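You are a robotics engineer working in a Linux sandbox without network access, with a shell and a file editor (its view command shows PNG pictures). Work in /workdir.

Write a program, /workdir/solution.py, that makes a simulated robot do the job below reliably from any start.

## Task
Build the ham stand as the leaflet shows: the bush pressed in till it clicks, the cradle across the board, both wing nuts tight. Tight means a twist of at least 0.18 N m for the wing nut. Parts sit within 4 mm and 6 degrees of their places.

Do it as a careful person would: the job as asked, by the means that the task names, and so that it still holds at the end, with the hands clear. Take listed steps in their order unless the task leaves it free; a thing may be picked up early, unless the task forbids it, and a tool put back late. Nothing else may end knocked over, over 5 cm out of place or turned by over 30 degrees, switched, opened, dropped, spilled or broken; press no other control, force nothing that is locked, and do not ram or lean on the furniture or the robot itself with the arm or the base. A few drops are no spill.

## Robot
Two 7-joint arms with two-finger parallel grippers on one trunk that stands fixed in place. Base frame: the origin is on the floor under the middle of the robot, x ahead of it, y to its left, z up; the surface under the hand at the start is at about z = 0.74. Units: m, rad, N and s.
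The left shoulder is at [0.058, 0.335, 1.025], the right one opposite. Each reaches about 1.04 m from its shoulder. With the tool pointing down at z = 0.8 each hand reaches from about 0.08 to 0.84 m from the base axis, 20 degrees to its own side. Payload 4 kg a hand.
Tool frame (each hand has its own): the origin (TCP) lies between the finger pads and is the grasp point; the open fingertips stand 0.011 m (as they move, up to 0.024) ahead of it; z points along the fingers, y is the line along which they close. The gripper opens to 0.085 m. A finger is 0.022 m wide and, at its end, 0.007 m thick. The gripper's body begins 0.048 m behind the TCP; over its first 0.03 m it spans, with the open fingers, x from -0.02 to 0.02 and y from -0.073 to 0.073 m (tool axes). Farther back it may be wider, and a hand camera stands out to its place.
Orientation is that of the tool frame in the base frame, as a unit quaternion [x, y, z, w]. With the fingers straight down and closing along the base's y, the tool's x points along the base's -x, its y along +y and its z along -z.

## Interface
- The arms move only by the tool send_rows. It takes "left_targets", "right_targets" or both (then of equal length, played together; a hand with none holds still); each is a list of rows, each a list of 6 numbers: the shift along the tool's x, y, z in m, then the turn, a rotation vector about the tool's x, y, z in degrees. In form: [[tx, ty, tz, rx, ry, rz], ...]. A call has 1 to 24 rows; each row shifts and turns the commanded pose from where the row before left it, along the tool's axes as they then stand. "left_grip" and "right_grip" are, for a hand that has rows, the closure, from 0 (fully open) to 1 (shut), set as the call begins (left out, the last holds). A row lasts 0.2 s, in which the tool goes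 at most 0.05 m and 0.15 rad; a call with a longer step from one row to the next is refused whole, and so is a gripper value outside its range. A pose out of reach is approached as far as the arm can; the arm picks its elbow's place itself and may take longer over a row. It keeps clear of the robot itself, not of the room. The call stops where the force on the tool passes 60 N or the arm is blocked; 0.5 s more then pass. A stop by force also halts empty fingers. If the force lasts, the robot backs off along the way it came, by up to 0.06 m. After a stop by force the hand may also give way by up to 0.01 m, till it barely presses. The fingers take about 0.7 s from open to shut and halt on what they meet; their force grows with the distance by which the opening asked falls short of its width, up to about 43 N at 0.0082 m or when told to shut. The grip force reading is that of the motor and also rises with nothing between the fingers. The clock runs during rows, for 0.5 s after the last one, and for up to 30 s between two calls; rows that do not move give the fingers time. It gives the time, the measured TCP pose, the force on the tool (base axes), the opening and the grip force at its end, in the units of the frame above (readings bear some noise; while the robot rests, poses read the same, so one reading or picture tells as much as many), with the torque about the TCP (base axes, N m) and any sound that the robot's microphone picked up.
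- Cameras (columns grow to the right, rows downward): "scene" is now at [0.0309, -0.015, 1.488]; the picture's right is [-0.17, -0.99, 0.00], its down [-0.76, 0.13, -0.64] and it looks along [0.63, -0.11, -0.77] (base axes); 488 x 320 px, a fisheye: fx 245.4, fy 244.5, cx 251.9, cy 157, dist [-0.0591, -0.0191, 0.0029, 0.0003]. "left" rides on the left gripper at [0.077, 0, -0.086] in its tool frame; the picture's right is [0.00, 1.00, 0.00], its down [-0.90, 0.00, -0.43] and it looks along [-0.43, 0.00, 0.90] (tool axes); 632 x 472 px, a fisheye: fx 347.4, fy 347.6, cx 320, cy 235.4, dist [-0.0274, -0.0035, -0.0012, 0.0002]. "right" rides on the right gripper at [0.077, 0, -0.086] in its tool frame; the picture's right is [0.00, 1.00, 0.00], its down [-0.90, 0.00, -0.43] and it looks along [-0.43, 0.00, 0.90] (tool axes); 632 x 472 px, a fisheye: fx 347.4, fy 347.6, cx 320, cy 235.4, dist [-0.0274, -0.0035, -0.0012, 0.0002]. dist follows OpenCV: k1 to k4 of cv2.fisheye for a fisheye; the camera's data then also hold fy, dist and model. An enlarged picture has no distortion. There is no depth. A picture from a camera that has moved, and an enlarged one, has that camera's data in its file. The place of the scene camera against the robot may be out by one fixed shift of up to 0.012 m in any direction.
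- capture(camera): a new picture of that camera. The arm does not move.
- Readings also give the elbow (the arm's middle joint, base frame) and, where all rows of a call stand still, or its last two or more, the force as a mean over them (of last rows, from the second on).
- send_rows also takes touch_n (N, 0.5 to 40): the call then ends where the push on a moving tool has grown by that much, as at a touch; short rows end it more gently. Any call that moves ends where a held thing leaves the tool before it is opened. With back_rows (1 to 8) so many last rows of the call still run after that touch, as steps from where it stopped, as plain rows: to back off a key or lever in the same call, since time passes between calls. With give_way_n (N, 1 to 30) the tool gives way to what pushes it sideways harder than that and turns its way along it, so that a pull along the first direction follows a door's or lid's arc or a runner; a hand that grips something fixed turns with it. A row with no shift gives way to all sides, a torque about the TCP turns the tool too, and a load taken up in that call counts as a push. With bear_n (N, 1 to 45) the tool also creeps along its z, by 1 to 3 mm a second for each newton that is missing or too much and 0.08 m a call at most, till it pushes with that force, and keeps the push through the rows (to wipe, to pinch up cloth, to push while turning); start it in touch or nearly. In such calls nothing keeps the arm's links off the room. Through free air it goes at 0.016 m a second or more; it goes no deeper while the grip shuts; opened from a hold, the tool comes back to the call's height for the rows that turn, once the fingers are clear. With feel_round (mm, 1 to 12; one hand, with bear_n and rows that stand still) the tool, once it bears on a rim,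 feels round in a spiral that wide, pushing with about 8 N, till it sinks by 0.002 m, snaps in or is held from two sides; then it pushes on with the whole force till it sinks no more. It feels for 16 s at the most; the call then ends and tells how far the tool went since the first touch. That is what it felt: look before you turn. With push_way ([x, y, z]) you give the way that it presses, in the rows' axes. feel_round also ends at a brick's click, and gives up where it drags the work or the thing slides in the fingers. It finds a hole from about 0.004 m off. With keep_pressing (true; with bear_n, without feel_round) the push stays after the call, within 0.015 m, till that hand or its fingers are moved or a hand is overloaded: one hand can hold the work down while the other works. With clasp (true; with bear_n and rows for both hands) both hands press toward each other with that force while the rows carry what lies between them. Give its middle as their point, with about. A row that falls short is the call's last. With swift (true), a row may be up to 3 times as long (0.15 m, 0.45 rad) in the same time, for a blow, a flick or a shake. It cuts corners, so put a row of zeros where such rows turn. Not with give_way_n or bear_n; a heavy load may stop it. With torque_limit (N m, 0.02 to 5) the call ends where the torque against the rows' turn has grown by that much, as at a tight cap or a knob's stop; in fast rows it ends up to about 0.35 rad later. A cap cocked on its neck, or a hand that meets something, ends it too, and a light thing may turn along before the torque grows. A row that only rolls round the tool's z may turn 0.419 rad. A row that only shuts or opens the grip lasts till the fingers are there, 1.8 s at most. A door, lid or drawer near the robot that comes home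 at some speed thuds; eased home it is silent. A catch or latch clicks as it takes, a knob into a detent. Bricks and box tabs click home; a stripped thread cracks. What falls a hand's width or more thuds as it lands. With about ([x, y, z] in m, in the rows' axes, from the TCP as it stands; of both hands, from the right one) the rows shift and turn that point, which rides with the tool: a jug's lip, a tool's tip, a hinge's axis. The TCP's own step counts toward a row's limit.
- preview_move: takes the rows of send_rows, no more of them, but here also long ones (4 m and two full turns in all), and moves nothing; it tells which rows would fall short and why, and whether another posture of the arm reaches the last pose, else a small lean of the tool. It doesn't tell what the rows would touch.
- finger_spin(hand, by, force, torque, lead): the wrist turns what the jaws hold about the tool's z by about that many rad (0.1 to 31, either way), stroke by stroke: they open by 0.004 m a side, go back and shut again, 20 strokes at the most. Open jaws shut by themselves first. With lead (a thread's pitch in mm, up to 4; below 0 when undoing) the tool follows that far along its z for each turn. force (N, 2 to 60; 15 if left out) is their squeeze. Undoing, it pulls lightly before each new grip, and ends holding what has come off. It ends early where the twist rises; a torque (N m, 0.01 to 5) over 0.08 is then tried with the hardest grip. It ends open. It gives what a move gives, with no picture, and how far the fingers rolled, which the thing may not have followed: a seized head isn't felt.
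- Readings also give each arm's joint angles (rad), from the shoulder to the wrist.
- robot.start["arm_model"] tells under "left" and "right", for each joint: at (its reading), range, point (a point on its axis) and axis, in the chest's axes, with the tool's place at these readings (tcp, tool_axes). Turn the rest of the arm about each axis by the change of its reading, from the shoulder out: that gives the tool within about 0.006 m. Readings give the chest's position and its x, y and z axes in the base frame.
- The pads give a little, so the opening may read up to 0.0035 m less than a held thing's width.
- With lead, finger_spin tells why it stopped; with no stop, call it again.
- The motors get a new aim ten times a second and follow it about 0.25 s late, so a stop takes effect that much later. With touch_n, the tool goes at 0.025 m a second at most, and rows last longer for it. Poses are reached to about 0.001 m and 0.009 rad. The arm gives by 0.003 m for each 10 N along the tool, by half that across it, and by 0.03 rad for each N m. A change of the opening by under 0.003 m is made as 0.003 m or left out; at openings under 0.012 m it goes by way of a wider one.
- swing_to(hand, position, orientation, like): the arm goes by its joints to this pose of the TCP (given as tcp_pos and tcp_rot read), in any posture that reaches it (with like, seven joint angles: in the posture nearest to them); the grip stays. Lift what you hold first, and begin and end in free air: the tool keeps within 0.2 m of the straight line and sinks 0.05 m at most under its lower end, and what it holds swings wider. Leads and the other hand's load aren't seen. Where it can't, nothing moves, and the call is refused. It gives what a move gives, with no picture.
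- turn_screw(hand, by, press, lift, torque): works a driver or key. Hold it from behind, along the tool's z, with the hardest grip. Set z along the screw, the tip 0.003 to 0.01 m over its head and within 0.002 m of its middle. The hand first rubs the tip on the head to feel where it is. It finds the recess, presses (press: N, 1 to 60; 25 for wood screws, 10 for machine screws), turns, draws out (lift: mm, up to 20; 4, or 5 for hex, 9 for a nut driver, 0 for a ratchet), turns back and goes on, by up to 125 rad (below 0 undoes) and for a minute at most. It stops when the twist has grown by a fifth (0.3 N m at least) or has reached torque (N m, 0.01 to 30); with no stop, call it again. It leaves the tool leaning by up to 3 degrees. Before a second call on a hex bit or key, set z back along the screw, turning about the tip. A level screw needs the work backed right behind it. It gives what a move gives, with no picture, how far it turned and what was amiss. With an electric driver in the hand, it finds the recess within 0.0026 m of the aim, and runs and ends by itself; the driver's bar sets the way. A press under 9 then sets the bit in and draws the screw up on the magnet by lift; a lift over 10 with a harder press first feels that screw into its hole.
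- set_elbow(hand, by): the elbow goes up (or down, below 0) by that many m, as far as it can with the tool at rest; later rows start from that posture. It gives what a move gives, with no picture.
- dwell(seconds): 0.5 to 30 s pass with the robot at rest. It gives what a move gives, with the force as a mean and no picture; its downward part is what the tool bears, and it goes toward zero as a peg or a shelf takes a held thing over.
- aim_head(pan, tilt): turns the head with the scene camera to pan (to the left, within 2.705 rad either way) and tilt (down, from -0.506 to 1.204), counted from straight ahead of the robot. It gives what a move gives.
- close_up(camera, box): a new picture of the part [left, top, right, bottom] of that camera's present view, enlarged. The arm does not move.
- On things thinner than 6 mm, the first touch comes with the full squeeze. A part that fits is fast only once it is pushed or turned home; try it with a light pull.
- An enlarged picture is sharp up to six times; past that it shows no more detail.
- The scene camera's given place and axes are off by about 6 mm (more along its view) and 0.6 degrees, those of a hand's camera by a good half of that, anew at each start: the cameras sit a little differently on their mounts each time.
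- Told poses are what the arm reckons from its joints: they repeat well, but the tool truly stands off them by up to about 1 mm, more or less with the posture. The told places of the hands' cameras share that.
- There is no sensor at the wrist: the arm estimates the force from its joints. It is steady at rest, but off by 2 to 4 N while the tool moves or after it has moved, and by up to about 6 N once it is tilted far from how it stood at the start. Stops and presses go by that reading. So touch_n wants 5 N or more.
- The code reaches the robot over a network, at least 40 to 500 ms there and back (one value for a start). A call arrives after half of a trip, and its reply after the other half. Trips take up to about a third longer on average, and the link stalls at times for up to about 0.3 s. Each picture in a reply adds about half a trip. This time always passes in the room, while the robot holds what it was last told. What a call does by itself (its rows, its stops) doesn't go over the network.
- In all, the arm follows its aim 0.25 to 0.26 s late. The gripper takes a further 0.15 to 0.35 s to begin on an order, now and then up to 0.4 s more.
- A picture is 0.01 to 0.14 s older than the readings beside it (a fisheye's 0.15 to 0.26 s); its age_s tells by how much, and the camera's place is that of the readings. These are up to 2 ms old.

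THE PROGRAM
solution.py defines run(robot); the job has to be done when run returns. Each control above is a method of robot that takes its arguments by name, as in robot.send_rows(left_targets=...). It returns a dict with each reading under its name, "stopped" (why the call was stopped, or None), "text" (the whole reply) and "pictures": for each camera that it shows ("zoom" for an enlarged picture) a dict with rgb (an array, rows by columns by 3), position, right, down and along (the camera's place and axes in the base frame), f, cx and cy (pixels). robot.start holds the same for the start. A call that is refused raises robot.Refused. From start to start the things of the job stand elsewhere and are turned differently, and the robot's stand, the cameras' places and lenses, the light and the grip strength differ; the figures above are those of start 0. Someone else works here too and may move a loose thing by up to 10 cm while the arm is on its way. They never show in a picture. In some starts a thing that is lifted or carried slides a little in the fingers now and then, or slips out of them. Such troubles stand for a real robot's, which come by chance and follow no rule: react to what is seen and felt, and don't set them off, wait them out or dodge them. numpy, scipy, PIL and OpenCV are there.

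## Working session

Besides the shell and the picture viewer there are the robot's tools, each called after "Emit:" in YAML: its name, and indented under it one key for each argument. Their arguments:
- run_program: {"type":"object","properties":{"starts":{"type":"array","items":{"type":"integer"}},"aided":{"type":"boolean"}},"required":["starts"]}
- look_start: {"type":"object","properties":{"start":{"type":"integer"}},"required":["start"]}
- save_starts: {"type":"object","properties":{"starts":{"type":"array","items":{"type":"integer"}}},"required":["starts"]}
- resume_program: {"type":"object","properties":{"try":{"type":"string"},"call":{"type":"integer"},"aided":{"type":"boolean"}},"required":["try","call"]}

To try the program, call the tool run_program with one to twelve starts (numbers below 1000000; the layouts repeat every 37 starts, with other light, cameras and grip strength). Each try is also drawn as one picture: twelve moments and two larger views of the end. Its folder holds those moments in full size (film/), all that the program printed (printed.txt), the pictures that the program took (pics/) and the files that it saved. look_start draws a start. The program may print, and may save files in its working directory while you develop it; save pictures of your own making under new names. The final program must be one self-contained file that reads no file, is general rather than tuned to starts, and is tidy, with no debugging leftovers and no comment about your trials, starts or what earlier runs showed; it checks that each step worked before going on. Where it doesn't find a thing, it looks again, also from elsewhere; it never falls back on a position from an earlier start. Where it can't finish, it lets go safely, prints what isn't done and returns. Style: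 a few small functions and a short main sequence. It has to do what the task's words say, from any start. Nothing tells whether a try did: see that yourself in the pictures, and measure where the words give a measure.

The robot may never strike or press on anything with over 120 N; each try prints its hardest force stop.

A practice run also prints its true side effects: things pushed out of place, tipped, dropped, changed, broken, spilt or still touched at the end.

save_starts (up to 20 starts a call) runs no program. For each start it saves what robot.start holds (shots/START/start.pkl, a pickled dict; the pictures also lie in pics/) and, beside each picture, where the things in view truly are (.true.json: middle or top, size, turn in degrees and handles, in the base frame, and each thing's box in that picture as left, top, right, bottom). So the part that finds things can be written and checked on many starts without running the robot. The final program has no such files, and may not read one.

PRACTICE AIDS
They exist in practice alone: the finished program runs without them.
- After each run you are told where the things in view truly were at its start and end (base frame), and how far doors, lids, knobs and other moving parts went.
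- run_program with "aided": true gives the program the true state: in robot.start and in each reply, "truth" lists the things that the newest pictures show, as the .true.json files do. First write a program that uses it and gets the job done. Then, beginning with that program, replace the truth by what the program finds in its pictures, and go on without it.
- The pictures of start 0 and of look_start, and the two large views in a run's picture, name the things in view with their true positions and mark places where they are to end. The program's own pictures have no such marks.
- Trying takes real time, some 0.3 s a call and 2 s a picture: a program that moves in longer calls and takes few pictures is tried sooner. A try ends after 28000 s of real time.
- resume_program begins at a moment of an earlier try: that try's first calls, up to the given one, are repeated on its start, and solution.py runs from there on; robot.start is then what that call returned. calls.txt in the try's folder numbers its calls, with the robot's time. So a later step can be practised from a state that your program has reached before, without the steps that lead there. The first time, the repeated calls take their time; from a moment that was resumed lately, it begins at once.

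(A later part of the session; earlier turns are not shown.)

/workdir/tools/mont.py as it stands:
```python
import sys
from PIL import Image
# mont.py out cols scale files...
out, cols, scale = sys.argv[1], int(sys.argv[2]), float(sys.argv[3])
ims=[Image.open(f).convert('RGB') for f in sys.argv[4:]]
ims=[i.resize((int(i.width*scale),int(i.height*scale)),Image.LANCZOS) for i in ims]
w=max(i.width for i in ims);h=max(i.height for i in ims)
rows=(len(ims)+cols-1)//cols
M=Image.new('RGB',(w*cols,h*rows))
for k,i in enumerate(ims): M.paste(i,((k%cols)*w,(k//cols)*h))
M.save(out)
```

View /workdir/view/a.png

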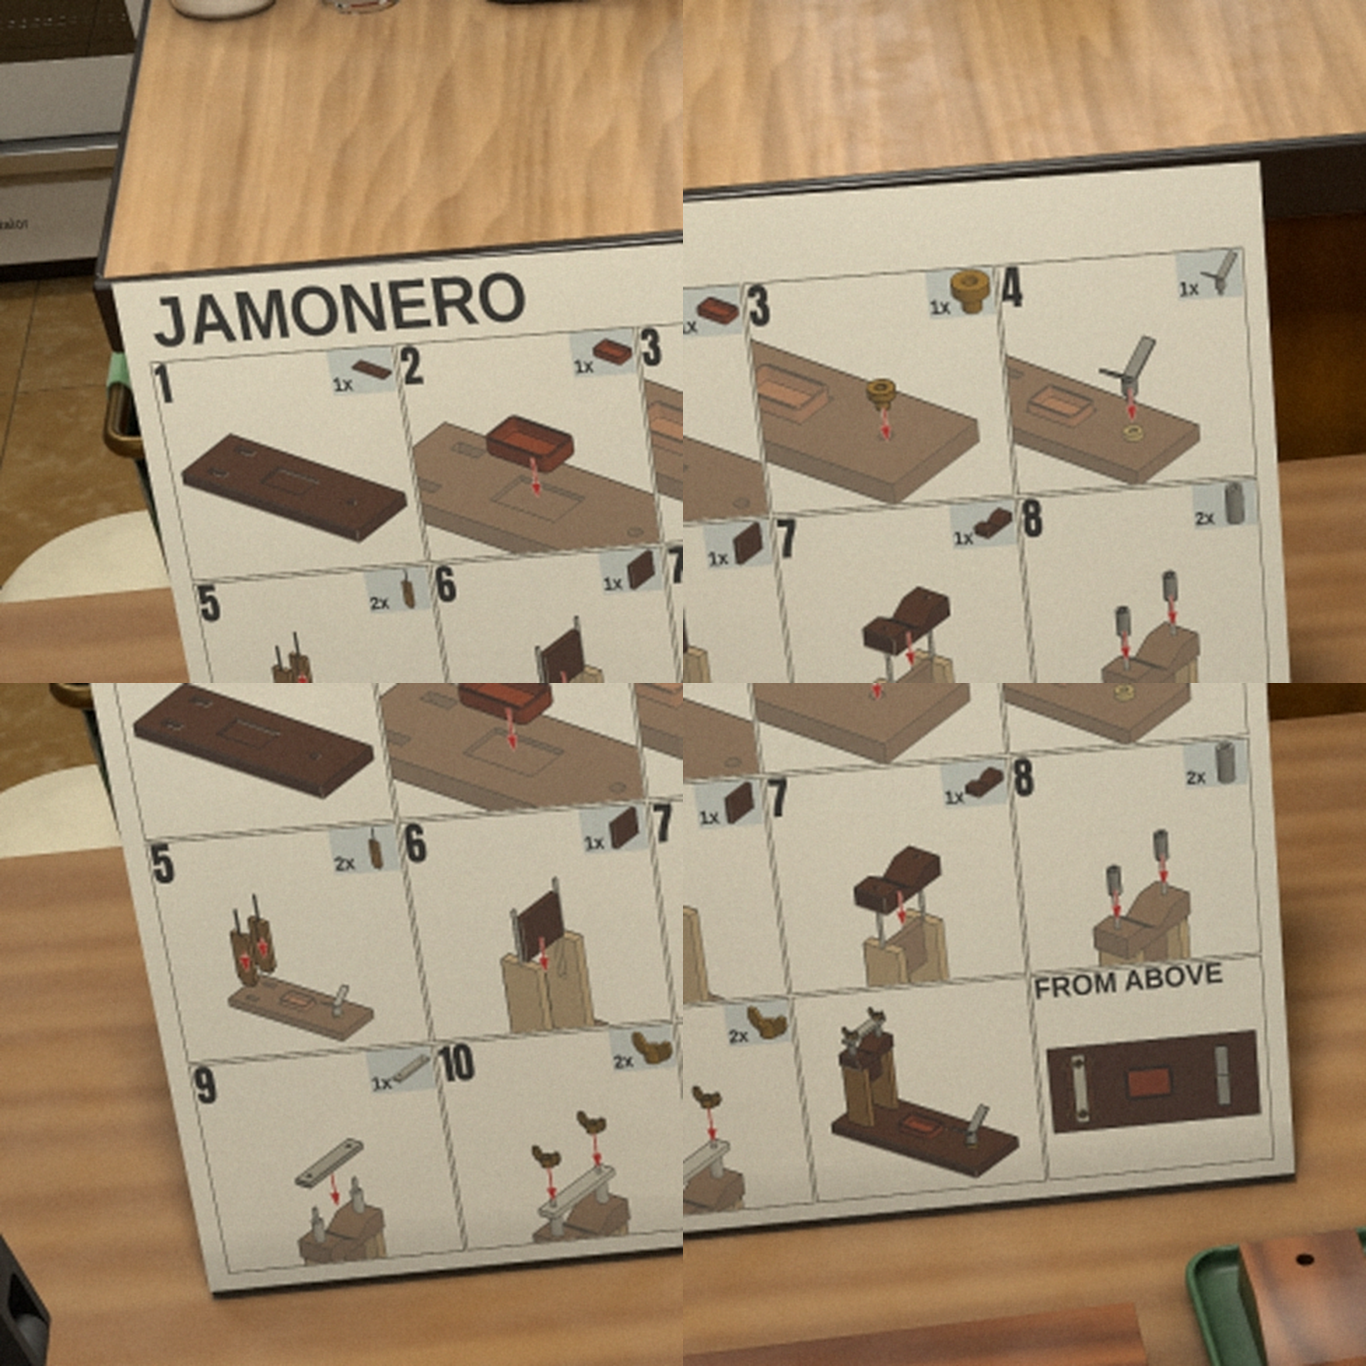

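View /workdir/view/b.png

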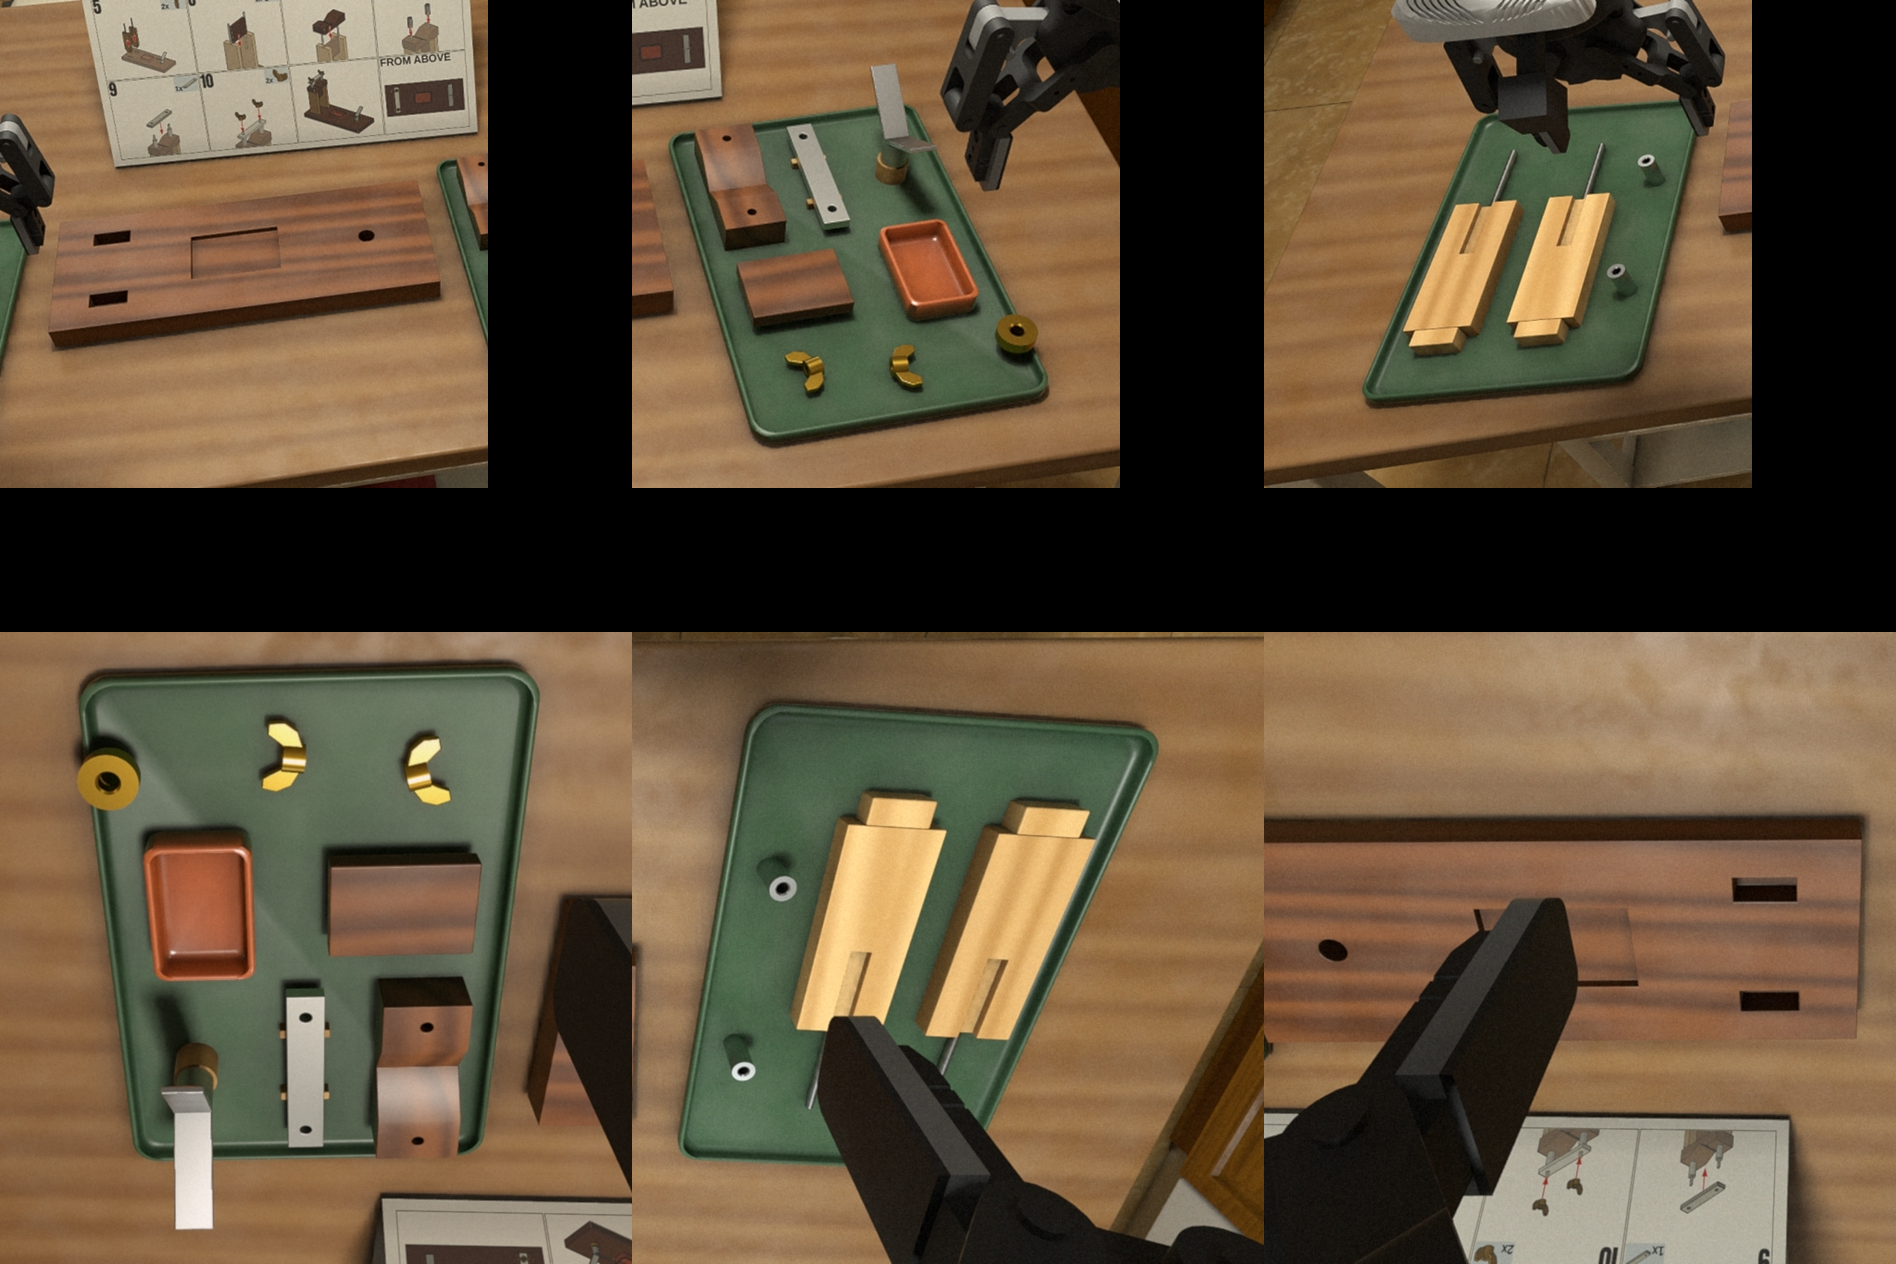

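```bash
cd /workdir; python3 tools/mont.py view/a.png 4 1 shots/{0..11}/pics/000_scene.png; cat > tools/lay.py <<'EOF'
import pickle, json, sys, glob
for s in map(int,sys.argv[1:]):
    st=pickle.load(open(f'shots/{s}/start.pkl','rb'))
    th={}
    for c in ('scene','left','right'):
        for t in json.load(open(f'shots/{s}/pics/000_{c}.true.json'))['things']:
            th[(t['name'],tuple(t['centre']))]=t
    print('start',s, st['left_tcp_pos'], st['right_tcp_pos'], st['chest position'], st.get('head pan, tilt'))
    for k,t in sorted(th.items()):
        print('   %-18s'%t['name'],t['centre'],t['size'],t['yaw'],t['tilt'],t['foot_top_z'])
EOF
python3 tools/lay.py 1 2 3 4 5 6
```

```text
start 1 [0.5141, 0.1792, 1.0426] [0.4651, -0.2812, 1.056] [-0.0001, 0.0001, 1.0248] [-0.262, 0.984]
   brace panel        [0.504, -0.209, 0.758] [0.012, 0.079, 0.058] 109.0 90 [0.752, 0.764]
   clamp bar          [0.621, -0.267, 0.756] [0.022, 0.12, 0.008] -93.0 0 [0.752, 0.76]
   drip dish          [0.498, -0.317, 0.754] [0.086, 0.056, 0.021] -3.0 0 [0.744, 0.765]
   green parts tray   [0.513, 0.406, 0.746] [0.225, 0.33, 0.013] -88.0 0 [0.74, 0.753]
   green spares tray  [0.536, -0.261, 0.751] [0.225, 0.33, 0.022] -93.0 0 [0.74, 0.762]
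   ham stand board    [0.575, 0.07, 0.753] [0.38, 0.15, 0.027] -90.0 0 [0.74, 0.767]
   ham stand leaflet  [0.843, 0.001, 0.873] [0.42, 0.193, 0.265] -84.0 0 [0.74, 1.005]
   hip cradle         [0.617, -0.333, 0.783] [0.022, 0.108, 0.076] -93.0 0 [0.745, 0.821]
   hoof saddle        [0.631, -0.212, 0.757] [0.05, 0.12, 0.026] -91.0 0 [0.744, 0.77]
   spacer sleeve      [0.445, 0.32, 0.759] [0.015, 0.015, 0.03] -88.0 0 [0.744, 0.774]
   spacer sleeve      [0.575, 0.324, 0.759] [0.015, 0.015, 0.03] -88.0 0 [0.744, 0.774]
   swivel bush        [0.381, -0.308, 0.755] [0.03, 0.03, 0.023] 76.0 0 [0.744, 0.767]
   upright            [0.506, 0.47, 0.752] [0.056, 0.016, 0.232] -88.0 90 [0.744, 0.76]
   upright            [0.508, 0.384, 0.752] [0.056, 0.016, 0.232] -88.0 90 [0.744, 0.76]
   wing nut           [0.391, -0.252, 0.751] [0.038, 0.015, 0.02] 134.0 90 [0.739, 0.764]
   wing nut           [0.423, -0.201, 0.751] [0.038, 0.015, 0.02] -116.0 90 [0.739, 0.764]
start 2 [0.4583, 0.0348, 0.9934] [0.4694, -0.4154, 1.007] [0.0, 0.0001, 1.025] [-0.042, 0.543]
   brace panel        [0.49, -0.315, 0.758] [0.012, 0.079, 0.058] 128.0 90 [0.752, 0.764]
   clamp bar          [0.61, -0.367, 0.756] [0.022, 0.12, 0.008] -90.0 0 [0.752, 0.76]
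   drip dish          [0.49, -0.423, 0.754] [0.086, 0.056, 0.021] 0.0 0 [0.744, 0.765]
   green parts tray   [0.518, 0.306, 0.746] [0.225, 0.33, 0.013] -94.0 0 [0.74, 0.753]
   green spares tray  [0.525, -0.365, 0.751] [0.225, 0.33, 0.022] -90.0 0 [0.74, 0.762]
   ham stand board    [0.575, -0.03, 0.753] [0.38, 0.15, 0.027] -90.0 0 [0.74, 0.767]
   ham stand leaflet  [0.861, 0.01, 0.873] [0.42, 0.193, 0.265] -106.0 0 [0.74, 1.005]
   hip cradle         [0.675, -0.445, 0.782] [0.022, 0.108, 0.076] -77.0 0 [0.744, 0.82]
   hoof saddle        [0.61, -0.299, 0.757] [0.05, 0.12, 0.026] -90.0 0 [0.744, 0.77]
   spacer sleeve      [0.443, 0.227, 0.759] [0.015, 0.015, 0.03] -94.0 0 [0.744, 0.774]
   spacer sleeve      [0.572, 0.218, 0.759] [0.015, 0.015, 0.03] -94.0 0 [0.744, 0.774]
   swivel bush        [0.407, -0.435, 0.755] [0.03, 0.03, 0.023] -90.0 0 [0.744, 0.767]
   upright            [0.512, 0.284, 0.752] [0.056, 0.016, 0.232] -94.0 90 [0.744, 0.76]
   upright            [0.518, 0.37, 0.752] [0.056, 0.016, 0.232] -94.0 90 [0.744, 0.76]
   wing nut           [0.407, -0.367, 0.754] [0.038, 0.015, 0.02] -90.0 0 [0.744, 0.764]
   wing nut           [0.43, -0.301, 0.751] [0.038, 0.015, 0.02] -115.0 90 [0.744, 0.759]
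start 3 [0.5971, 0.08, 0.9867] [0.475, -0.3485, 1.0015] [0.0, -0.0001, 1.0249] [-0.077, 0.922]
   brace panel        [0.603, -0.275, 0.758] [0.012, 0.079, 0.058] 116.0 90 [0.752, 0.764]
   clamp bar          [0.723, -0.327, 0.756] [0.022, 0.12, 0.008] -90.0 0 [0.752, 0.76]
   drip dish          [0.603, -0.383, 0.754] [0.086, 0.056, 0.021] 0.0 0 [0.744, 0.765]
   green parts tray   [0.628, 0.354, 0.746] [0.225, 0.33, 0.013] -93.0 0 [0.74, 0.753]
   green spares tray  [0.638, -0.325, 0.751] [0.225, 0.33, 0.022] -90.0 0 [0.74, 0.762]
   ham stand board    [0.675, 0.02, 0.753] [0.38, 0.15, 0.027] -90.0 0 [0.74, 0.767]
   ham stand leaflet  [0.96, 0.025, 0.873] [0.42, 0.193, 0.265] -96.0 0 [0.74, 1.005]
   hip cradle         [0.723, -0.393, 0.783] [0.022, 0.108, 0.076] -90.0 0 [0.745, 0.821]
   hoof saddle        [0.723, -0.259, 0.757] [0.05, 0.12, 0.026] -90.0 0 [0.744, 0.77]
   spacer sleeve      [0.554, 0.273, 0.759] [0.015, 0.015, 0.03] -93.0 0 [0.744, 0.774]
   spacer sleeve      [0.684, 0.267, 0.759] [0.015, 0.015, 0.03] -93.0 0 [0.744, 0.774]
   swivel bush        [0.497, -0.363, 0.755] [0.03, 0.03, 0.023] 63.0 0 [0.744, 0.767]
   upright            [0.622, 0.332, 0.752] [0.056, 0.016, 0.232] -93.0 90 [0.744, 0.76]
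   upright            [0.626, 0.418, 0.752] [0.056, 0.016, 0.232] -93.0 90 [0.744, 0.76]
   wing nut           [0.52, -0.256, 0.754] [0.038, 0.015, 0.02] -90.0 0 [0.744, 0.764]
   wing nut           [0.522, -0.309, 0.751] [0.038, 0.015, 0.02] 12.0 90 [0.744, 0.759]
start 4 [0.5087, 0.1908, 1.0337] [0.4696, -0.2744, 1.0135] [-0.0001, 0.0001, 1.0249] [-0.25, 0.798]
   brace panel        [0.541, -0.229, 0.758] [0.012, 0.079, 0.058] 117.0 90 [0.752, 0.764]
   clamp bar          [0.663, -0.275, 0.756] [0.022, 0.12, 0.008] -87.0 0 [0.752, 0.76]
   drip dish          [0.546, -0.337, 0.754] [0.086, 0.056, 0.021] 3.0 0 [0.744, 0.765]
   green parts tray   [0.561, 0.411, 0.746] [0.225, 0.33, 0.013] -88.0 0 [0.74, 0.753]
   green spares tray  [0.578, -0.278, 0.751] [0.225, 0.33, 0.022] -87.0 0 [0.74, 0.762]
   ham stand board    [0.625, 0.07, 0.753] [0.38, 0.15, 0.027] -90.0 0 [0.74, 0.767]
   hip cradle         [0.667, -0.341, 0.783] [0.022, 0.108, 0.076] -87.0 0 [0.745, 0.821]
   hoof saddle        [0.66, -0.207, 0.757] [0.05, 0.12, 0.026] -87.0 0 [0.744, 0.77]
   spacer sleeve      [0.493, 0.325, 0.759] [0.015, 0.015, 0.03] -88.0 0 [0.744, 0.774]
   spacer sleeve      [0.623, 0.329, 0.759] [0.015, 0.015, 0.03] -88.0 0 [0.744, 0.774]
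   swivel bush        [0.464, -0.354, 0.755] [0.03, 0.03, 0.023] -87.0 0 [0.744, 0.767]
   upright            [0.554, 0.475, 0.752] [0.056, 0.016, 0.232] -88.0 90 [0.744, 0.76]
   upright            [0.556, 0.389, 0.752] [0.056, 0.016, 0.232] -88.0 90 [0.744, 0.76]
   wing nut           [0.462, -0.199, 0.751] [0.038, 0.015, 0.02] -60.0 90 [0.744, 0.759]
   wing nut           [0.464, -0.302, 0.751] [0.038, 0.015, 0.02] 170.0 90 [0.744, 0.759]
start 5 [0.4594, 0.2904, 1.0765] [0.4984, -0.2155, 1.0073] [-0.0001, 0.0, 1.0245] [0.473, 1.168]
   brace panel        [0.541, -0.13, 0.758] [0.012, 0.079, 0.058] 135.0 90 [0.752, 0.764]
   clamp bar          [0.662, -0.179, 0.756] [0.022, 0.12, 0.008] -89.0 0 [0.752, 0.76]
   drip dish          [0.498, -0.236, 0.754] [0.086, 0.056, 0.021] 107.0 0 [0.744, 0.765]
   green parts tray   [0.568, 0.503, 0.746] [0.225, 0.33, 0.013] -86.0 0 [0.74, 0.753]
   green spares tray  [0.577, -0.179, 0.751] [0.225, 0.33, 0.022] -89.0 0 [0.74, 0.762]
   ham stand board    [0.625, 0.17, 0.753] [0.38, 0.15, 0.027] -90.0 0 [0.74, 0.767]
   hip cradle         [0.733, -0.23, 0.782] [0.022, 0.108, 0.076] -91.0 0 [0.744, 0.82]
   hoof saddle        [0.66, -0.111, 0.757] [0.05, 0.12, 0.026] -89.0 0 [0.744, 0.77]
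   spacer sleeve      [0.504, 0.415, 0.759] [0.015, 0.015, 0.03] -86.0 0 [0.744, 0.774]
   spacer sleeve      [0.633, 0.423, 0.759] [0.015, 0.015, 0.03] -86.0 0 [0.744, 0.774]
   swivel bush        [0.428, -0.242, 0.755] [0.03, 0.03, 0.023] 27.0 0 [0.744, 0.767]
   upright            [0.559, 0.566, 0.752] [0.056, 0.016, 0.232] -86.0 90 [0.744, 0.76]
   upright            [0.565, 0.481, 0.752] [0.056, 0.016, 0.232] -86.0 90 [0.744, 0.76]
   wing nut           [0.466, -0.15, 0.751] [0.038, 0.015, 0.02] 117.0 90 [0.744, 0.759]
   wing nut           [0.632, -0.241, 0.751] [0.038, 0.015, 0.02] -83.0 90 [0.744, 0.759]
start 6 [0.4391, 0.1373, 1.0693] [0.513, -0.1798, 1.0196] [0.0001, -0.0001, 1.0249] [0.012, 0.634]
   brace panel        [0.504, -0.168, 0.758] [0.012, 0.079, 0.058] 126.0 90 [0.752, 0.764]
   clamp bar          [0.621, -0.226, 0.756] [0.022, 0.12, 0.008] -93.0 0 [0.752, 0.76]
   drip dish          [0.498, -0.275, 0.754] [0.086, 0.056, 0.021] -3.0 0 [0.744, 0.765]
   green spares tray  [0.536, -0.219, 0.751] [0.225, 0.33, 0.022] -93.0 0 [0.74, 0.762]
   ham stand board    [0.575, 0.12, 0.753] [0.38, 0.15, 0.027] -90.0 0 [0.74, 0.767]
   hip cradle         [0.686, -0.293, 0.782] [0.022, 0.108, 0.076] -91.0 0 [0.744, 0.82]
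   hoof saddle        [0.625, -0.158, 0.757] [0.05, 0.12, 0.026] -93.0 0 [0.744, 0.77]
   spacer sleeve      [0.455, 0.371, 0.759] [0.015, 0.015, 0.03] -90.0 0 [0.744, 0.774]
   spacer sleeve      [0.585, 0.371, 0.759] [0.015, 0.015, 0.03] -90.0 0 [0.744, 0.774]
   swivel bush        [0.393, -0.287, 0.755] [0.03, 0.03, 0.023] -165.0 0 [0.744, 0.767]
   upright            [0.52, 0.433, 0.752] [0.056, 0.016, 0.232] -90.0 90 [0.744, 0.76]
   upright            [0.52, 0.519, 0.752] [0.056, 0.016, 0.232] -90.0 90 [0.744, 0.76]
   wing nut           [0.387, -0.218, 0.751] [0.038, 0.015, 0.02] 98.0 90 [0.744, 0.759]
   wing nut           [0.413, -0.164, 0.751] [0.038, 0.015, 0.02] -57.0 90 [0.744, 0.759]
```

View /workdir/view/a.png

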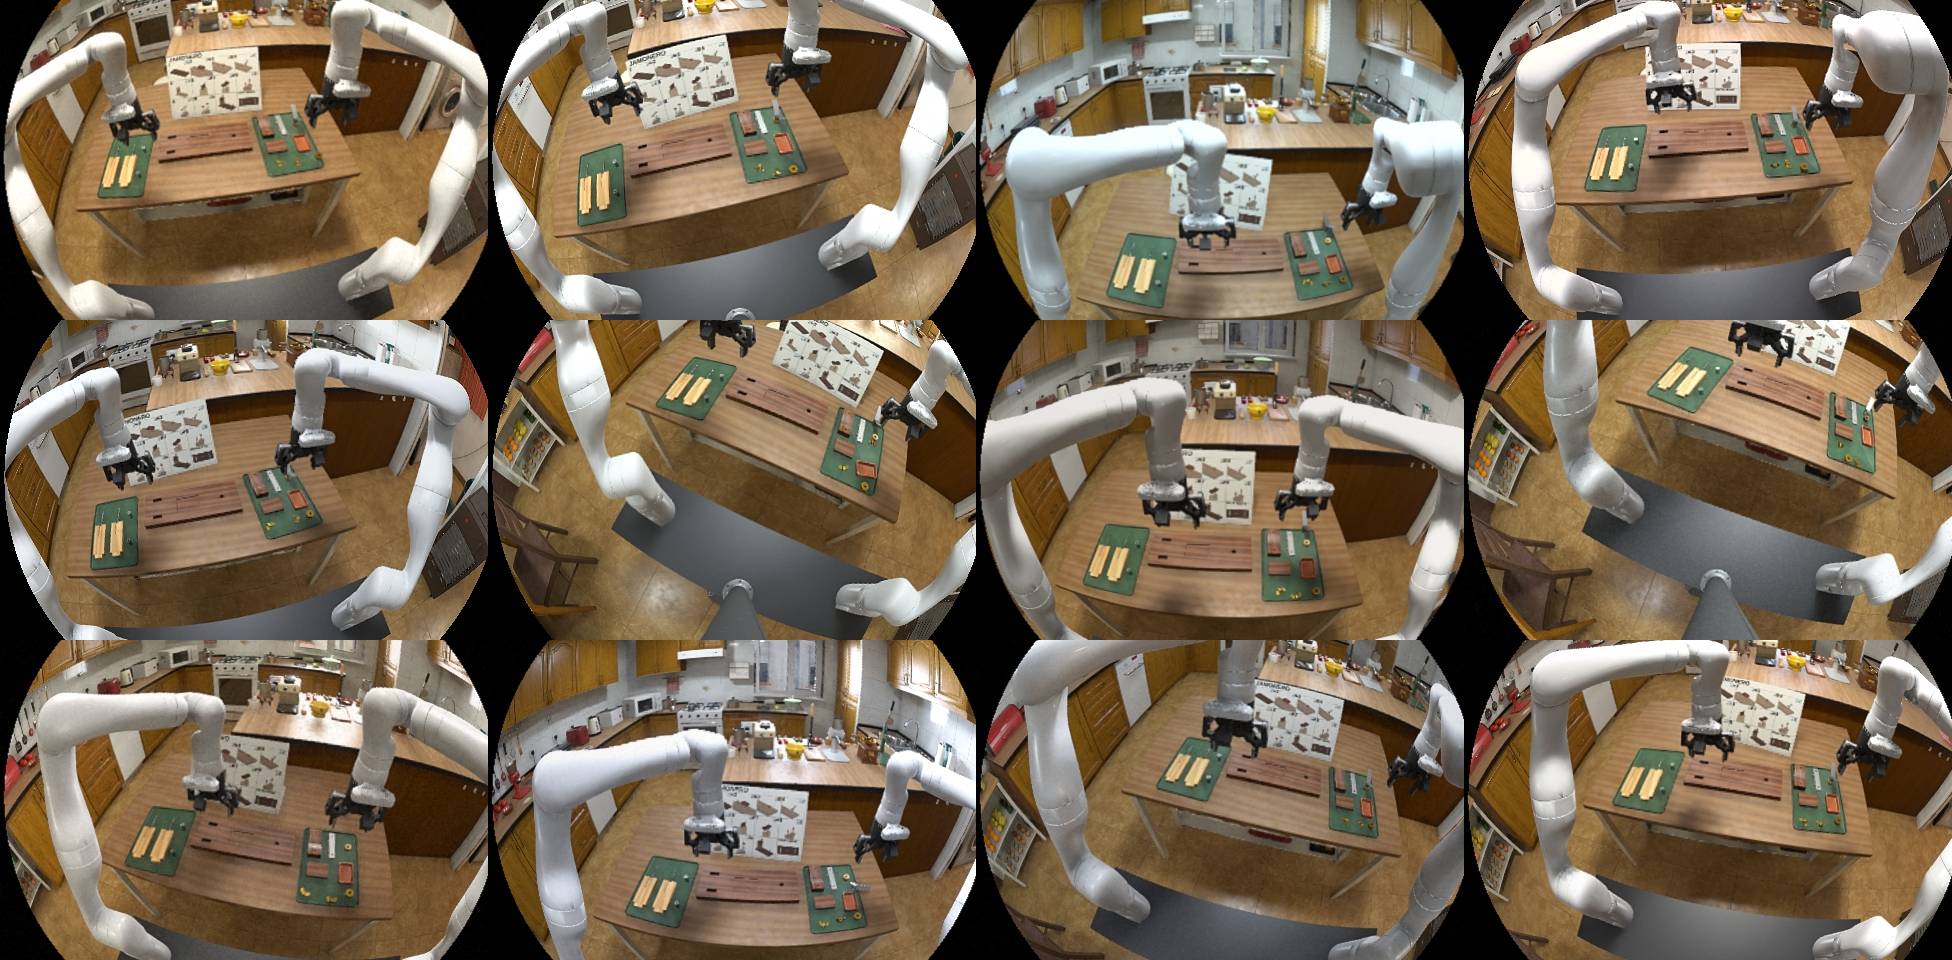

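Emit:
look_start:
  start: 1

```text
clock: 0.0
left_tcp_pos: [0.5141, 0.1792, 1.0426]
left_tcp_rot: [0.0, 1.0, 0.0, 0.001]
left_wrist_force: [0.0, 0.0, 0.0]
left_moment: [0.0, 0.0, 0.0]
left_width: 0.0851
left_finger_force: 0.0
left_joint angles: [-0.058, 0.485, -0.623, 1.326, 0.281, 1.415, 2.588]
left_elbow: [0.2521, 0.348, 1.399]
right_tcp_pos: [0.4651, -0.2812, 1.056]
right_tcp_rot: [0.001, 1.0, 0.0, 0.001]
right_wrist_force: [0.0, 0.0, 0.0]
right_moment: [0.0, 0.0, 0.0]
right_width: 0.0851
right_finger_force: 0.1
right_joint angles: [-0.71, 0.606, -1.428, 1.518, 0.6, 1.531, 2.428]
right_elbow: [0.231, -0.491, 1.374]
chest position: [-0.0001, 0.0001, 1.0248]
chest axes: [[1.0, -0.0004, 0.0], [0.0004, 1.0, 0.0], [0.0, 0.0, 1.0]]
head pan, tilt: [-0.262, 0.984]
pictures: runs/003_start1/pics/000_scene.png, runs/003_start1/pics/000_right.png, runs/003_start1/pics/000_left.png
```

```bash
cd /workdir; cat > tools/common.py <<'EOF'
import pickle, json, numpy as np, cv2
def load(s):
    st=pickle.load(open(f'/workdir/shots/{s}/start.pkl','rb'))
    th={}
    for c in ('scene','left','right'):
        for t in json.load(open(f'/workdir/shots/{s}/pics/000_{c}.true.json'))['things']:
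            th[(t['name'],tuple(t['centre']))]=t
    return st,[th[k] for k in sorted(th)]
def project(pic,P):
    P=np.asarray(P,float); d=P-np.asarray(pic['position'])
    x=d@np.asarray(pic['right']); y=d@np.asarray(pic['down']); z=d@np.asarray(pic['along'])
    if pic.get('model')=='fisheye':
        r=np.hypot(x,y); th=np.arctan2(r,z); k=pic['dist']
        td=th*(1+k[0]*th**2+k[1]*th**4+k[2]*th**6+k[3]*th**8)
        s=td/np.maximum(r,1e-9)
        return np.stack([pic['f']*x*s+pic['cx'],pic.get('fy',pic['f'])*y*s+pic['cy']],-1)
    return np.stack([pic['f']*x/z+pic['cx'],pic.get('fy',pic['f'])*y/z+pic['cy']],-1)
def ortho(pic,c,z,half=(0.2,0.15),res=0.001):
    xs=c[0]+half[0]-np.arange(int(2*half[0]/res))*res
    ys=c[1]+half[1]-np.arange(int(2*half[1]/res))*res
    X,Y=np.meshgrid(xs,ys,indexing='ij')
    uv=project(pic,np.stack([X,Y,np.full_like(X,z)],-1)).astype(np.float32)
    return cv2.remap(np.ascontiguousarray(pic['rgb']),uv[...,0],uv[...,1],cv2.INTER_CUBIC)
def loadpic(path):
    d=json.load(open(path.replace('.png','.json')))
    d['rgb']=cv2.imread(path)[...,::-1].copy()
    return d
def save(path,rgb): cv2.imwrite(path,np.ascontiguousarray(rgb[...,::-1]))
EOF
cat > /tmp/a.py <<'EOF'
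import sys; sys.path.insert(0,'tools')
from common import *
ims=[]
for s in range(20):
    st,th=load(s)
    t=[t for t in th if t['name']=='green spares tray'][0]
    im=ortho(st['pictures']['right'],t['centre'],0.752,half=(0.23,0.16),res=0.001)
    cv2.putText(im,str(s),(5,20),0,0.7,(255,255,0),2)
    ims.append(im)
save('view/a.png',np.vstack([np.hstack(ims[i:i+5]) for i in (0,5)]))
save('view/b.png',np.vstack([np.hstack(ims[i:i+5]) for i in (10,15)]))
# relative table
for name in ['ham stand board','green parts tray','green spares tray','ham stand leaflet']:
    print(name,[ (t['centre'][:2],t['yaw']) for s in range(20) for t in load(s)[1] if t['name']==name])
for name in ['brace panel','clamp bar','drip dish','hip cradle','hoof saddle','swivel bush','wing nut']:
    print(name)
    for s in range(20):
        st,th=load(s)
        T=[t for t in th if t['name']=='green spares tray'][0]
        a=np.radians(T['yaw']+90); R=np.array([[np.cos(a),np.sin(a)],[-np.sin(a),np.cos(a)]])
        print('  ',s,[(tuple((R@(np.array(t['centre'][:2])-T['centre'][:2])*1000).round().astype(int).tolist()),int(t['yaw']-T['yaw']-90),t['tilt'],t['foot_top_z']) for t in th if t['name']==name],end=';')
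    print()
EOF
python3 /tmp/a.py
```

```text
ham stand board [([0.725, 0.07], -90.0), ([0.575, 0.07], -90.0), ([0.575, -0.03], -90.0), ([0.675, 0.02], -90.0), ([0.625, 0.07], -90.0), ([0.625, 0.17], -90.0), ([0.575, 0.12], -90.0), ([0.675, 0.02], -90.0), ([0.575, 0.17], -90.0), ([0.625, 0.02], -90.0), ([0.725, 0.02], -90.0), ([0.675, 0.07], -90.0), ([0.675, 0.02], -90.0), ([0.625, 0.07], -90.0), ([0.625, -0.03], -90.0), ([0.725, 0.12], -90.0), ([0.575, 0.02], -90.0), ([0.625, 0.17], -90.0), ([0.675, 0.07], -90.0), ([0.725, 0.12], -90.0)]
green parts tray [([0.672, 0.419], -94.0), ([0.513, 0.406], -88.0), ([0.518, 0.306], -94.0), ([0.628, 0.354], -93.0), ([0.561, 0.411], -88.0), ([0.568, 0.503], -86.0), ([0.513, 0.501], -85.0), ([0.579, 0.351], -94.0), ([0.614, 0.412], -89.0), ([0.575, 0.399], -90.0), ([0.663, 0.467], -85.0), ([0.515, 0.37], -93.0), ([0.631, 0.41], -93.0)]
green spares tray [([0.681, -0.263], -88.0), ([0.536, -0.261], -93.0), ([0.525, -0.365], -90.0), ([0.638, -0.325], -90.0), ([0.578, -0.278], -87.0), ([0.577, -0.179], -89.0), ([0.536, -0.219], -93.0), ([0.628, -0.321], -86.0), ([0.525, -0.165], -90.0), ([0.575, -0.315], -90.0), ([0.684, -0.328], -89.0), ([0.653, -0.279], -87.0), ([0.625, -0.315], -90.0), ([0.575, -0.267], -95.0), ([0.58, -0.358], -87.0), ([0.675, -0.215], -90.0), ([0.526, -0.308], -87.0), ([0.586, -0.163], -85.0), ([0.653, -0.263], -86.0), ([0.674, -0.227], -90.0)]
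ham stand leaflet [([0.843, 0.001], -84.0), ([0.861, 0.01], -106.0), ([0.96, 0.025], -96.0), ([0.854, 0.265], -94.0), ([0.888, 0.001], -97.0), ([0.85, -0.097], -89.0)]
brace panel
   0 [((-34, 50), 110, 90, [0.752, 0.764])];   1 [((-35, 50), 112, 90, [0.752, 0.764])];   2 [((-35, 50), 128, 90, [0.752, 0.764])];   3 [((-35, 50), 116, 90, [0.752, 0.764])];   4 [((-34, 51), 114, 90, [0.752, 0.764])];   5 [((-35, 50), 134, 90, [0.752, 0.764])];   6 [((-35, 49), 129, 90, [0.752, 0.764])];   7 [((-35, 50), 149, 90, [0.752, 0.764])];   8 [((-35, 50), -18, 90, [0.752, 0.764])];   9 [((-35, 50), 88, 90, [0.752, 0.764])];   10 [((-35, 50), 112, 90, [0.752, 0.764])];   11 [((-34, 50), 114, 90, [0.752, 0.764])];   12 [((-35, 50), 25, 90, [0.752, 0.764])];   13 [((-35, 50), 137, 90, [0.752, 0.764])];   14 [((-34, 49), 128, 90, [0.752, 0.764])];   15 [((-35, 50), -42, 90, [0.752, 0.764])];   16 [((-35, 50), 120, 90, [0.752, 0.764])];   17 [((-35, 50), 114, 90, [0.752, 0.764])];   18 [((-36, 50), 108, 90, [0.752, 0.764])];   19 [((-34, 51), 111, 90, [0.752, 0.764])];
clamp bar
   0 [((85, -3), -90, 0, [0.752, 0.76])];   1 [((85, -2), -90, 0, [0.752, 0.76])];   2 [((85, -2), -90, 0, [0.752, 0.76])];   3 [((85, -2), -90, 0, [0.752, 0.76])];   4 [((85, -1), -90, 0, [0.752, 0.76])];   5 [((85, -1), -90, 0, [0.752, 0.76])];   6 [((85, -3), -90, 0, [0.752, 0.76])];   7 [((85, -3), -90, 0, [0.752, 0.76])];   8 [((85, -2), -90, 0, [0.752, 0.76])];   9 [((85, -2), -90, 0, [0.752, 0.76])];   10 [((85, -2), -90, 0, [0.752, 0.76])];   11 [((85, -2), -90, 0, [0.752, 0.76])];   12 [((85, -2), -90, 0, [0.752, 0.76])];   13 [((85, -2), -90, 0, [0.752, 0.76])];   14 [((85, -2), -90, 0, [0.752, 0.76])];   15 [((85, -2), -90, 0, [0.752, 0.76])];   16 [((85, -2), -90, 0, [0.752, 0.76])];   17 [((85, -1),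 -90, 0, [0.752, 0.76])];   18 [((85, -2), -90, 0, [0.752, 0.76])];   19 [((85, -2), -90, 0, [0.752, 0.76])];
drip dish
   0 [((-35, -58), 0, 0, [0.744, 0.765])];   1 [((-35, -58), 0, 0, [0.744, 0.765])];   2 [((-35, -58), 0, 0, [0.744, 0.765])];   3 [((-35, -58), 0, 0, [0.744, 0.765])];   4 [((-35, -57), 0, 0, [0.744, 0.765])];   5 [((-80, -56), 106, 0, [0.744, 0.765])];   6 [((-35, -58), 0, 0, [0.744, 0.765])];   7 [((-11, -67), -177, 0, [0.744, 0.765])];   8 [((-35, -58), 0, 0, [0.744, 0.765])];   9 [((-42, -57), -3, 0, [0.744, 0.765])];   10 [((-34, -58), 0, 0, [0.744, 0.765])];   11 [((-35, -58), 0, 0, [0.744, 0.765])];   12 [((-35, -58), 0, 0, [0.744, 0.765])];   13 [((-35, -58), 0, 0, [0.744, 0.765])];   14 [((-47, -55), 103, 0, [0.744, 0.765])];   15 [((-35, -58), 0, 0, [0.744, 0.765])];   16 [((-35, -58), 0, 0, [0.744, 0.765])];   17 [((-34, -58), 0, 0, [0.744, 0.765])];   18 [((-35, -58), 0, 0, [0.744, 0.765])];   19 [((-35, -57), 0, 0, [0.744, 0.765])];
hip cradle
   0 [((85, -69), -90, 0, [0.745, 0.821])];   1 [((85, -68), -90, 0, [0.745, 0.821])];   2 [((150, -80), -77, 0, [0.744, 0.82])];   3 [((85, -68), -90, 0, [0.745, 0.821])];   4 [((86, -68), -90, 0, [0.745, 0.821])];   5 [((155, -54), -92, 0, [0.744, 0.82])];   6 [((154, -66), -88, 0, [0.744, 0.82])];   7 [((110, -62), -109, 0, [0.744, 0.82])];   8 [((270, -65), 34, 0, [0.74, 0.816])];   9 [((24, -98), 167, 67, [0.726, 0.801])];   10 [((86, -68), -90, 0, [0.745, 0.821])];   11 [((85, -69), -90, 0, [0.745, 0.821])];   12 [((172, -67), -64, 0, [0.74, 0.816])];   13 [((129, -48), -91, 0, [0.744, 0.82])];   14 [((155, -65), -63, 0, [0.744, 0.82])];   15 [((226, -47), -22, 0, [0.74, 0.816])];   16 [((85, -69), -90, 0, [0.745, 0.821])];   17 [((85, -68), -90, 0, [0.745, 0.821])];   18 [((86, -67), -90, 0, [0.745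, 0.821])];   19 [((85, -68), -90, 0, [0.745, 0.821])];
hoof saddle
   0 [((85, 65), -90, 0, [0.744, 0.77])];   1 [((92, 54), -88, 0, [0.744, 0.77])];   2 [((85, 66), -90, 0, [0.744, 0.77])];   3 [((85, 66), -90, 0, [0.744, 0.77])];   4 [((86, 67), -90, 0, [0.744, 0.77])];   5 [((84, 67), -90, 0, [0.744, 0.77])];   6 [((86, 66), -90, 0, [0.744, 0.77])];   7 [((86, 65), -90, 0, [0.744, 0.77])];   8 [((85, 66), -90, 0, [0.744, 0.77])];   9 [((85, 66), -90, 0, [0.744, 0.77])];   10 [((85, 66), -90, 0, [0.744, 0.77])];   11 [((81, 77), -94, 0, [0.744, 0.77])];   12 [((85, 66), -90, 0, [0.744, 0.77])];   13 [((85, 67), -90, 0, [0.744, 0.77])];   14 [((86, 66), -90, 0, [0.744, 0.77])];   15 [((85, 66), -90, 0, [0.744, 0.77])];   16 [((85, 66), -90, 0, [0.744, 0.77])];   17 [((85, 66), -90, 0, [0.744, 0.77])];   18 [((85, 66), -90, 0, [0.744, 0.77])];   19 [((86, 66), -90, 0, [0.744, 0.77])];
swivel bush
   0 [((-118, -99), 11, 0, [0.744, 0.767])];   1 [((-152, -55), 79, 0, [0.744, 0.767])];   2 [((-118, -70), -90, 0, [0.744, 0.767])];   3 [((-141, -38), 63, 0, [0.744, 0.767])];   4 [((-118, -70), -90, 0, [0.744, 0.767])];   5 [((-150, -60), 26, 0, [0.744, 0.767])];   6 [((-139, -75), -162, 0, [0.744, 0.767])];   7 [((-150, 30), -62, 0, [0.744, 0.767])];   8 [((-118, -70), -90, 0, [0.744, 0.767])];   9 [((-118, -70), -90, 0, [0.744, 0.767])];   10 [((-117, -71), -90, 0, [0.744, 0.767])];   11 [((-118, -70), -90, 0, [0.744, 0.767])];   12 [((-143, -100), 153, 0, [0.744, 0.767])];   13 [((-117, -69), -90, 0, [0.744, 0.767])];   14 [((-125, -100), 25, 0, [0.744, 0.767])];   15 [((-153, -61), 165, 0, [0.744, 0.767])];   16 [((-118, -42), -34, 0, [0.744, 0.767])];   17 [((-118, -70), -90, 0, [0.744, 0.767])];   18 [((-129, -96), 66, 0, [0.744, 0.767])];   19 [((-132, -94), -118, 0,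 [0.744, 0.767])];
wing nut
   0 [((-121, -12), -7, 90, [0.744, 0.759]), ((-110, 60), -167, 90, [0.744, 0.759])];   1 [((-145, 1), 137, 90, [0.739, 0.764]), ((-116, 54), -113, 90, [0.739, 0.764])];   2 [((-118, -2), -90, 0, [0.744, 0.764]), ((-95, 64), -115, 90, [0.744, 0.759])];   3 [((-118, 69), -90, 0, [0.744, 0.764]), ((-116, 16), 12, 90, [0.744, 0.759])];   4 [((-112, 85), -63, 90, [0.744, 0.759]), ((-115, -18), 167, 90, [0.744, 0.759])];   5 [((-110, 31), 116, 90, [0.744, 0.759]), ((54, -63), -84, 90, [0.744, 0.759])];   6 [((-149, -7), 101, 90, [0.744, 0.759]), ((-126, 48), -54, 90, [0.744, 0.759])];   7 [((-146, -19), 29, 90, [0.744, 0.759]), ((-96, 61), 93, 90, [0.739, 0.764])];   8 [((-143, -10), 85, 90, [0.744, 0.759]), ((-126, 87), 54, 90, [0.744, 0.759])];   9 [((-131, 63), 76, 90, [0.744, 0.759]), ((-118, -2), -90, 0, [0.744, 0.764])];   10 [((-119, 43), -137, 90, [0.744, 0.759]), ((-117, -24), -167, 90, [0.744, 0.759])];   11 [((-133, 72), -139, 90, [0.744, 0.759]), ((-132, 1), 77, 90, [0.744, 0.759])];   12 [((-136, 90), 8, 90, [0.744, 0.759]), ((-131, -21), 35, 90, [0.744, 0.759])];   13 [((-141, 75), -130, 90, [0.744, 0.759]), ((-118, -2), -90, 0, [0.744, 0.764])];   14 [((-147, -5), 62, 90, [0.739, 0.764]), ((-118, 67), -90, 0, [0.744, 0.764])];   15 [((-104, 15), 158, 90, [0.744, 0.759]), ((-101, 81), -71, 90, [0.744, 0.759])];   16 [((-141, 40), -104, 90, [0.744, 0.759]), ((-119, 67), -90, 0, [0.744, 0.764])];   17 [((-118, 68), -90, 0, [0.744, 0.764]), ((-118, -3), -90, 0, [0.744, 0.764])];   18 [((-139, 44), -171, 90, [0.744, 0.759]), ((-118, -3), -90, 0, [0.744, 0.764])];   19 [((-118, -1), -90, 0, [0.744, 0.764]), ((-87, 65), -108, 90, [0.744, 0.759])];
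```

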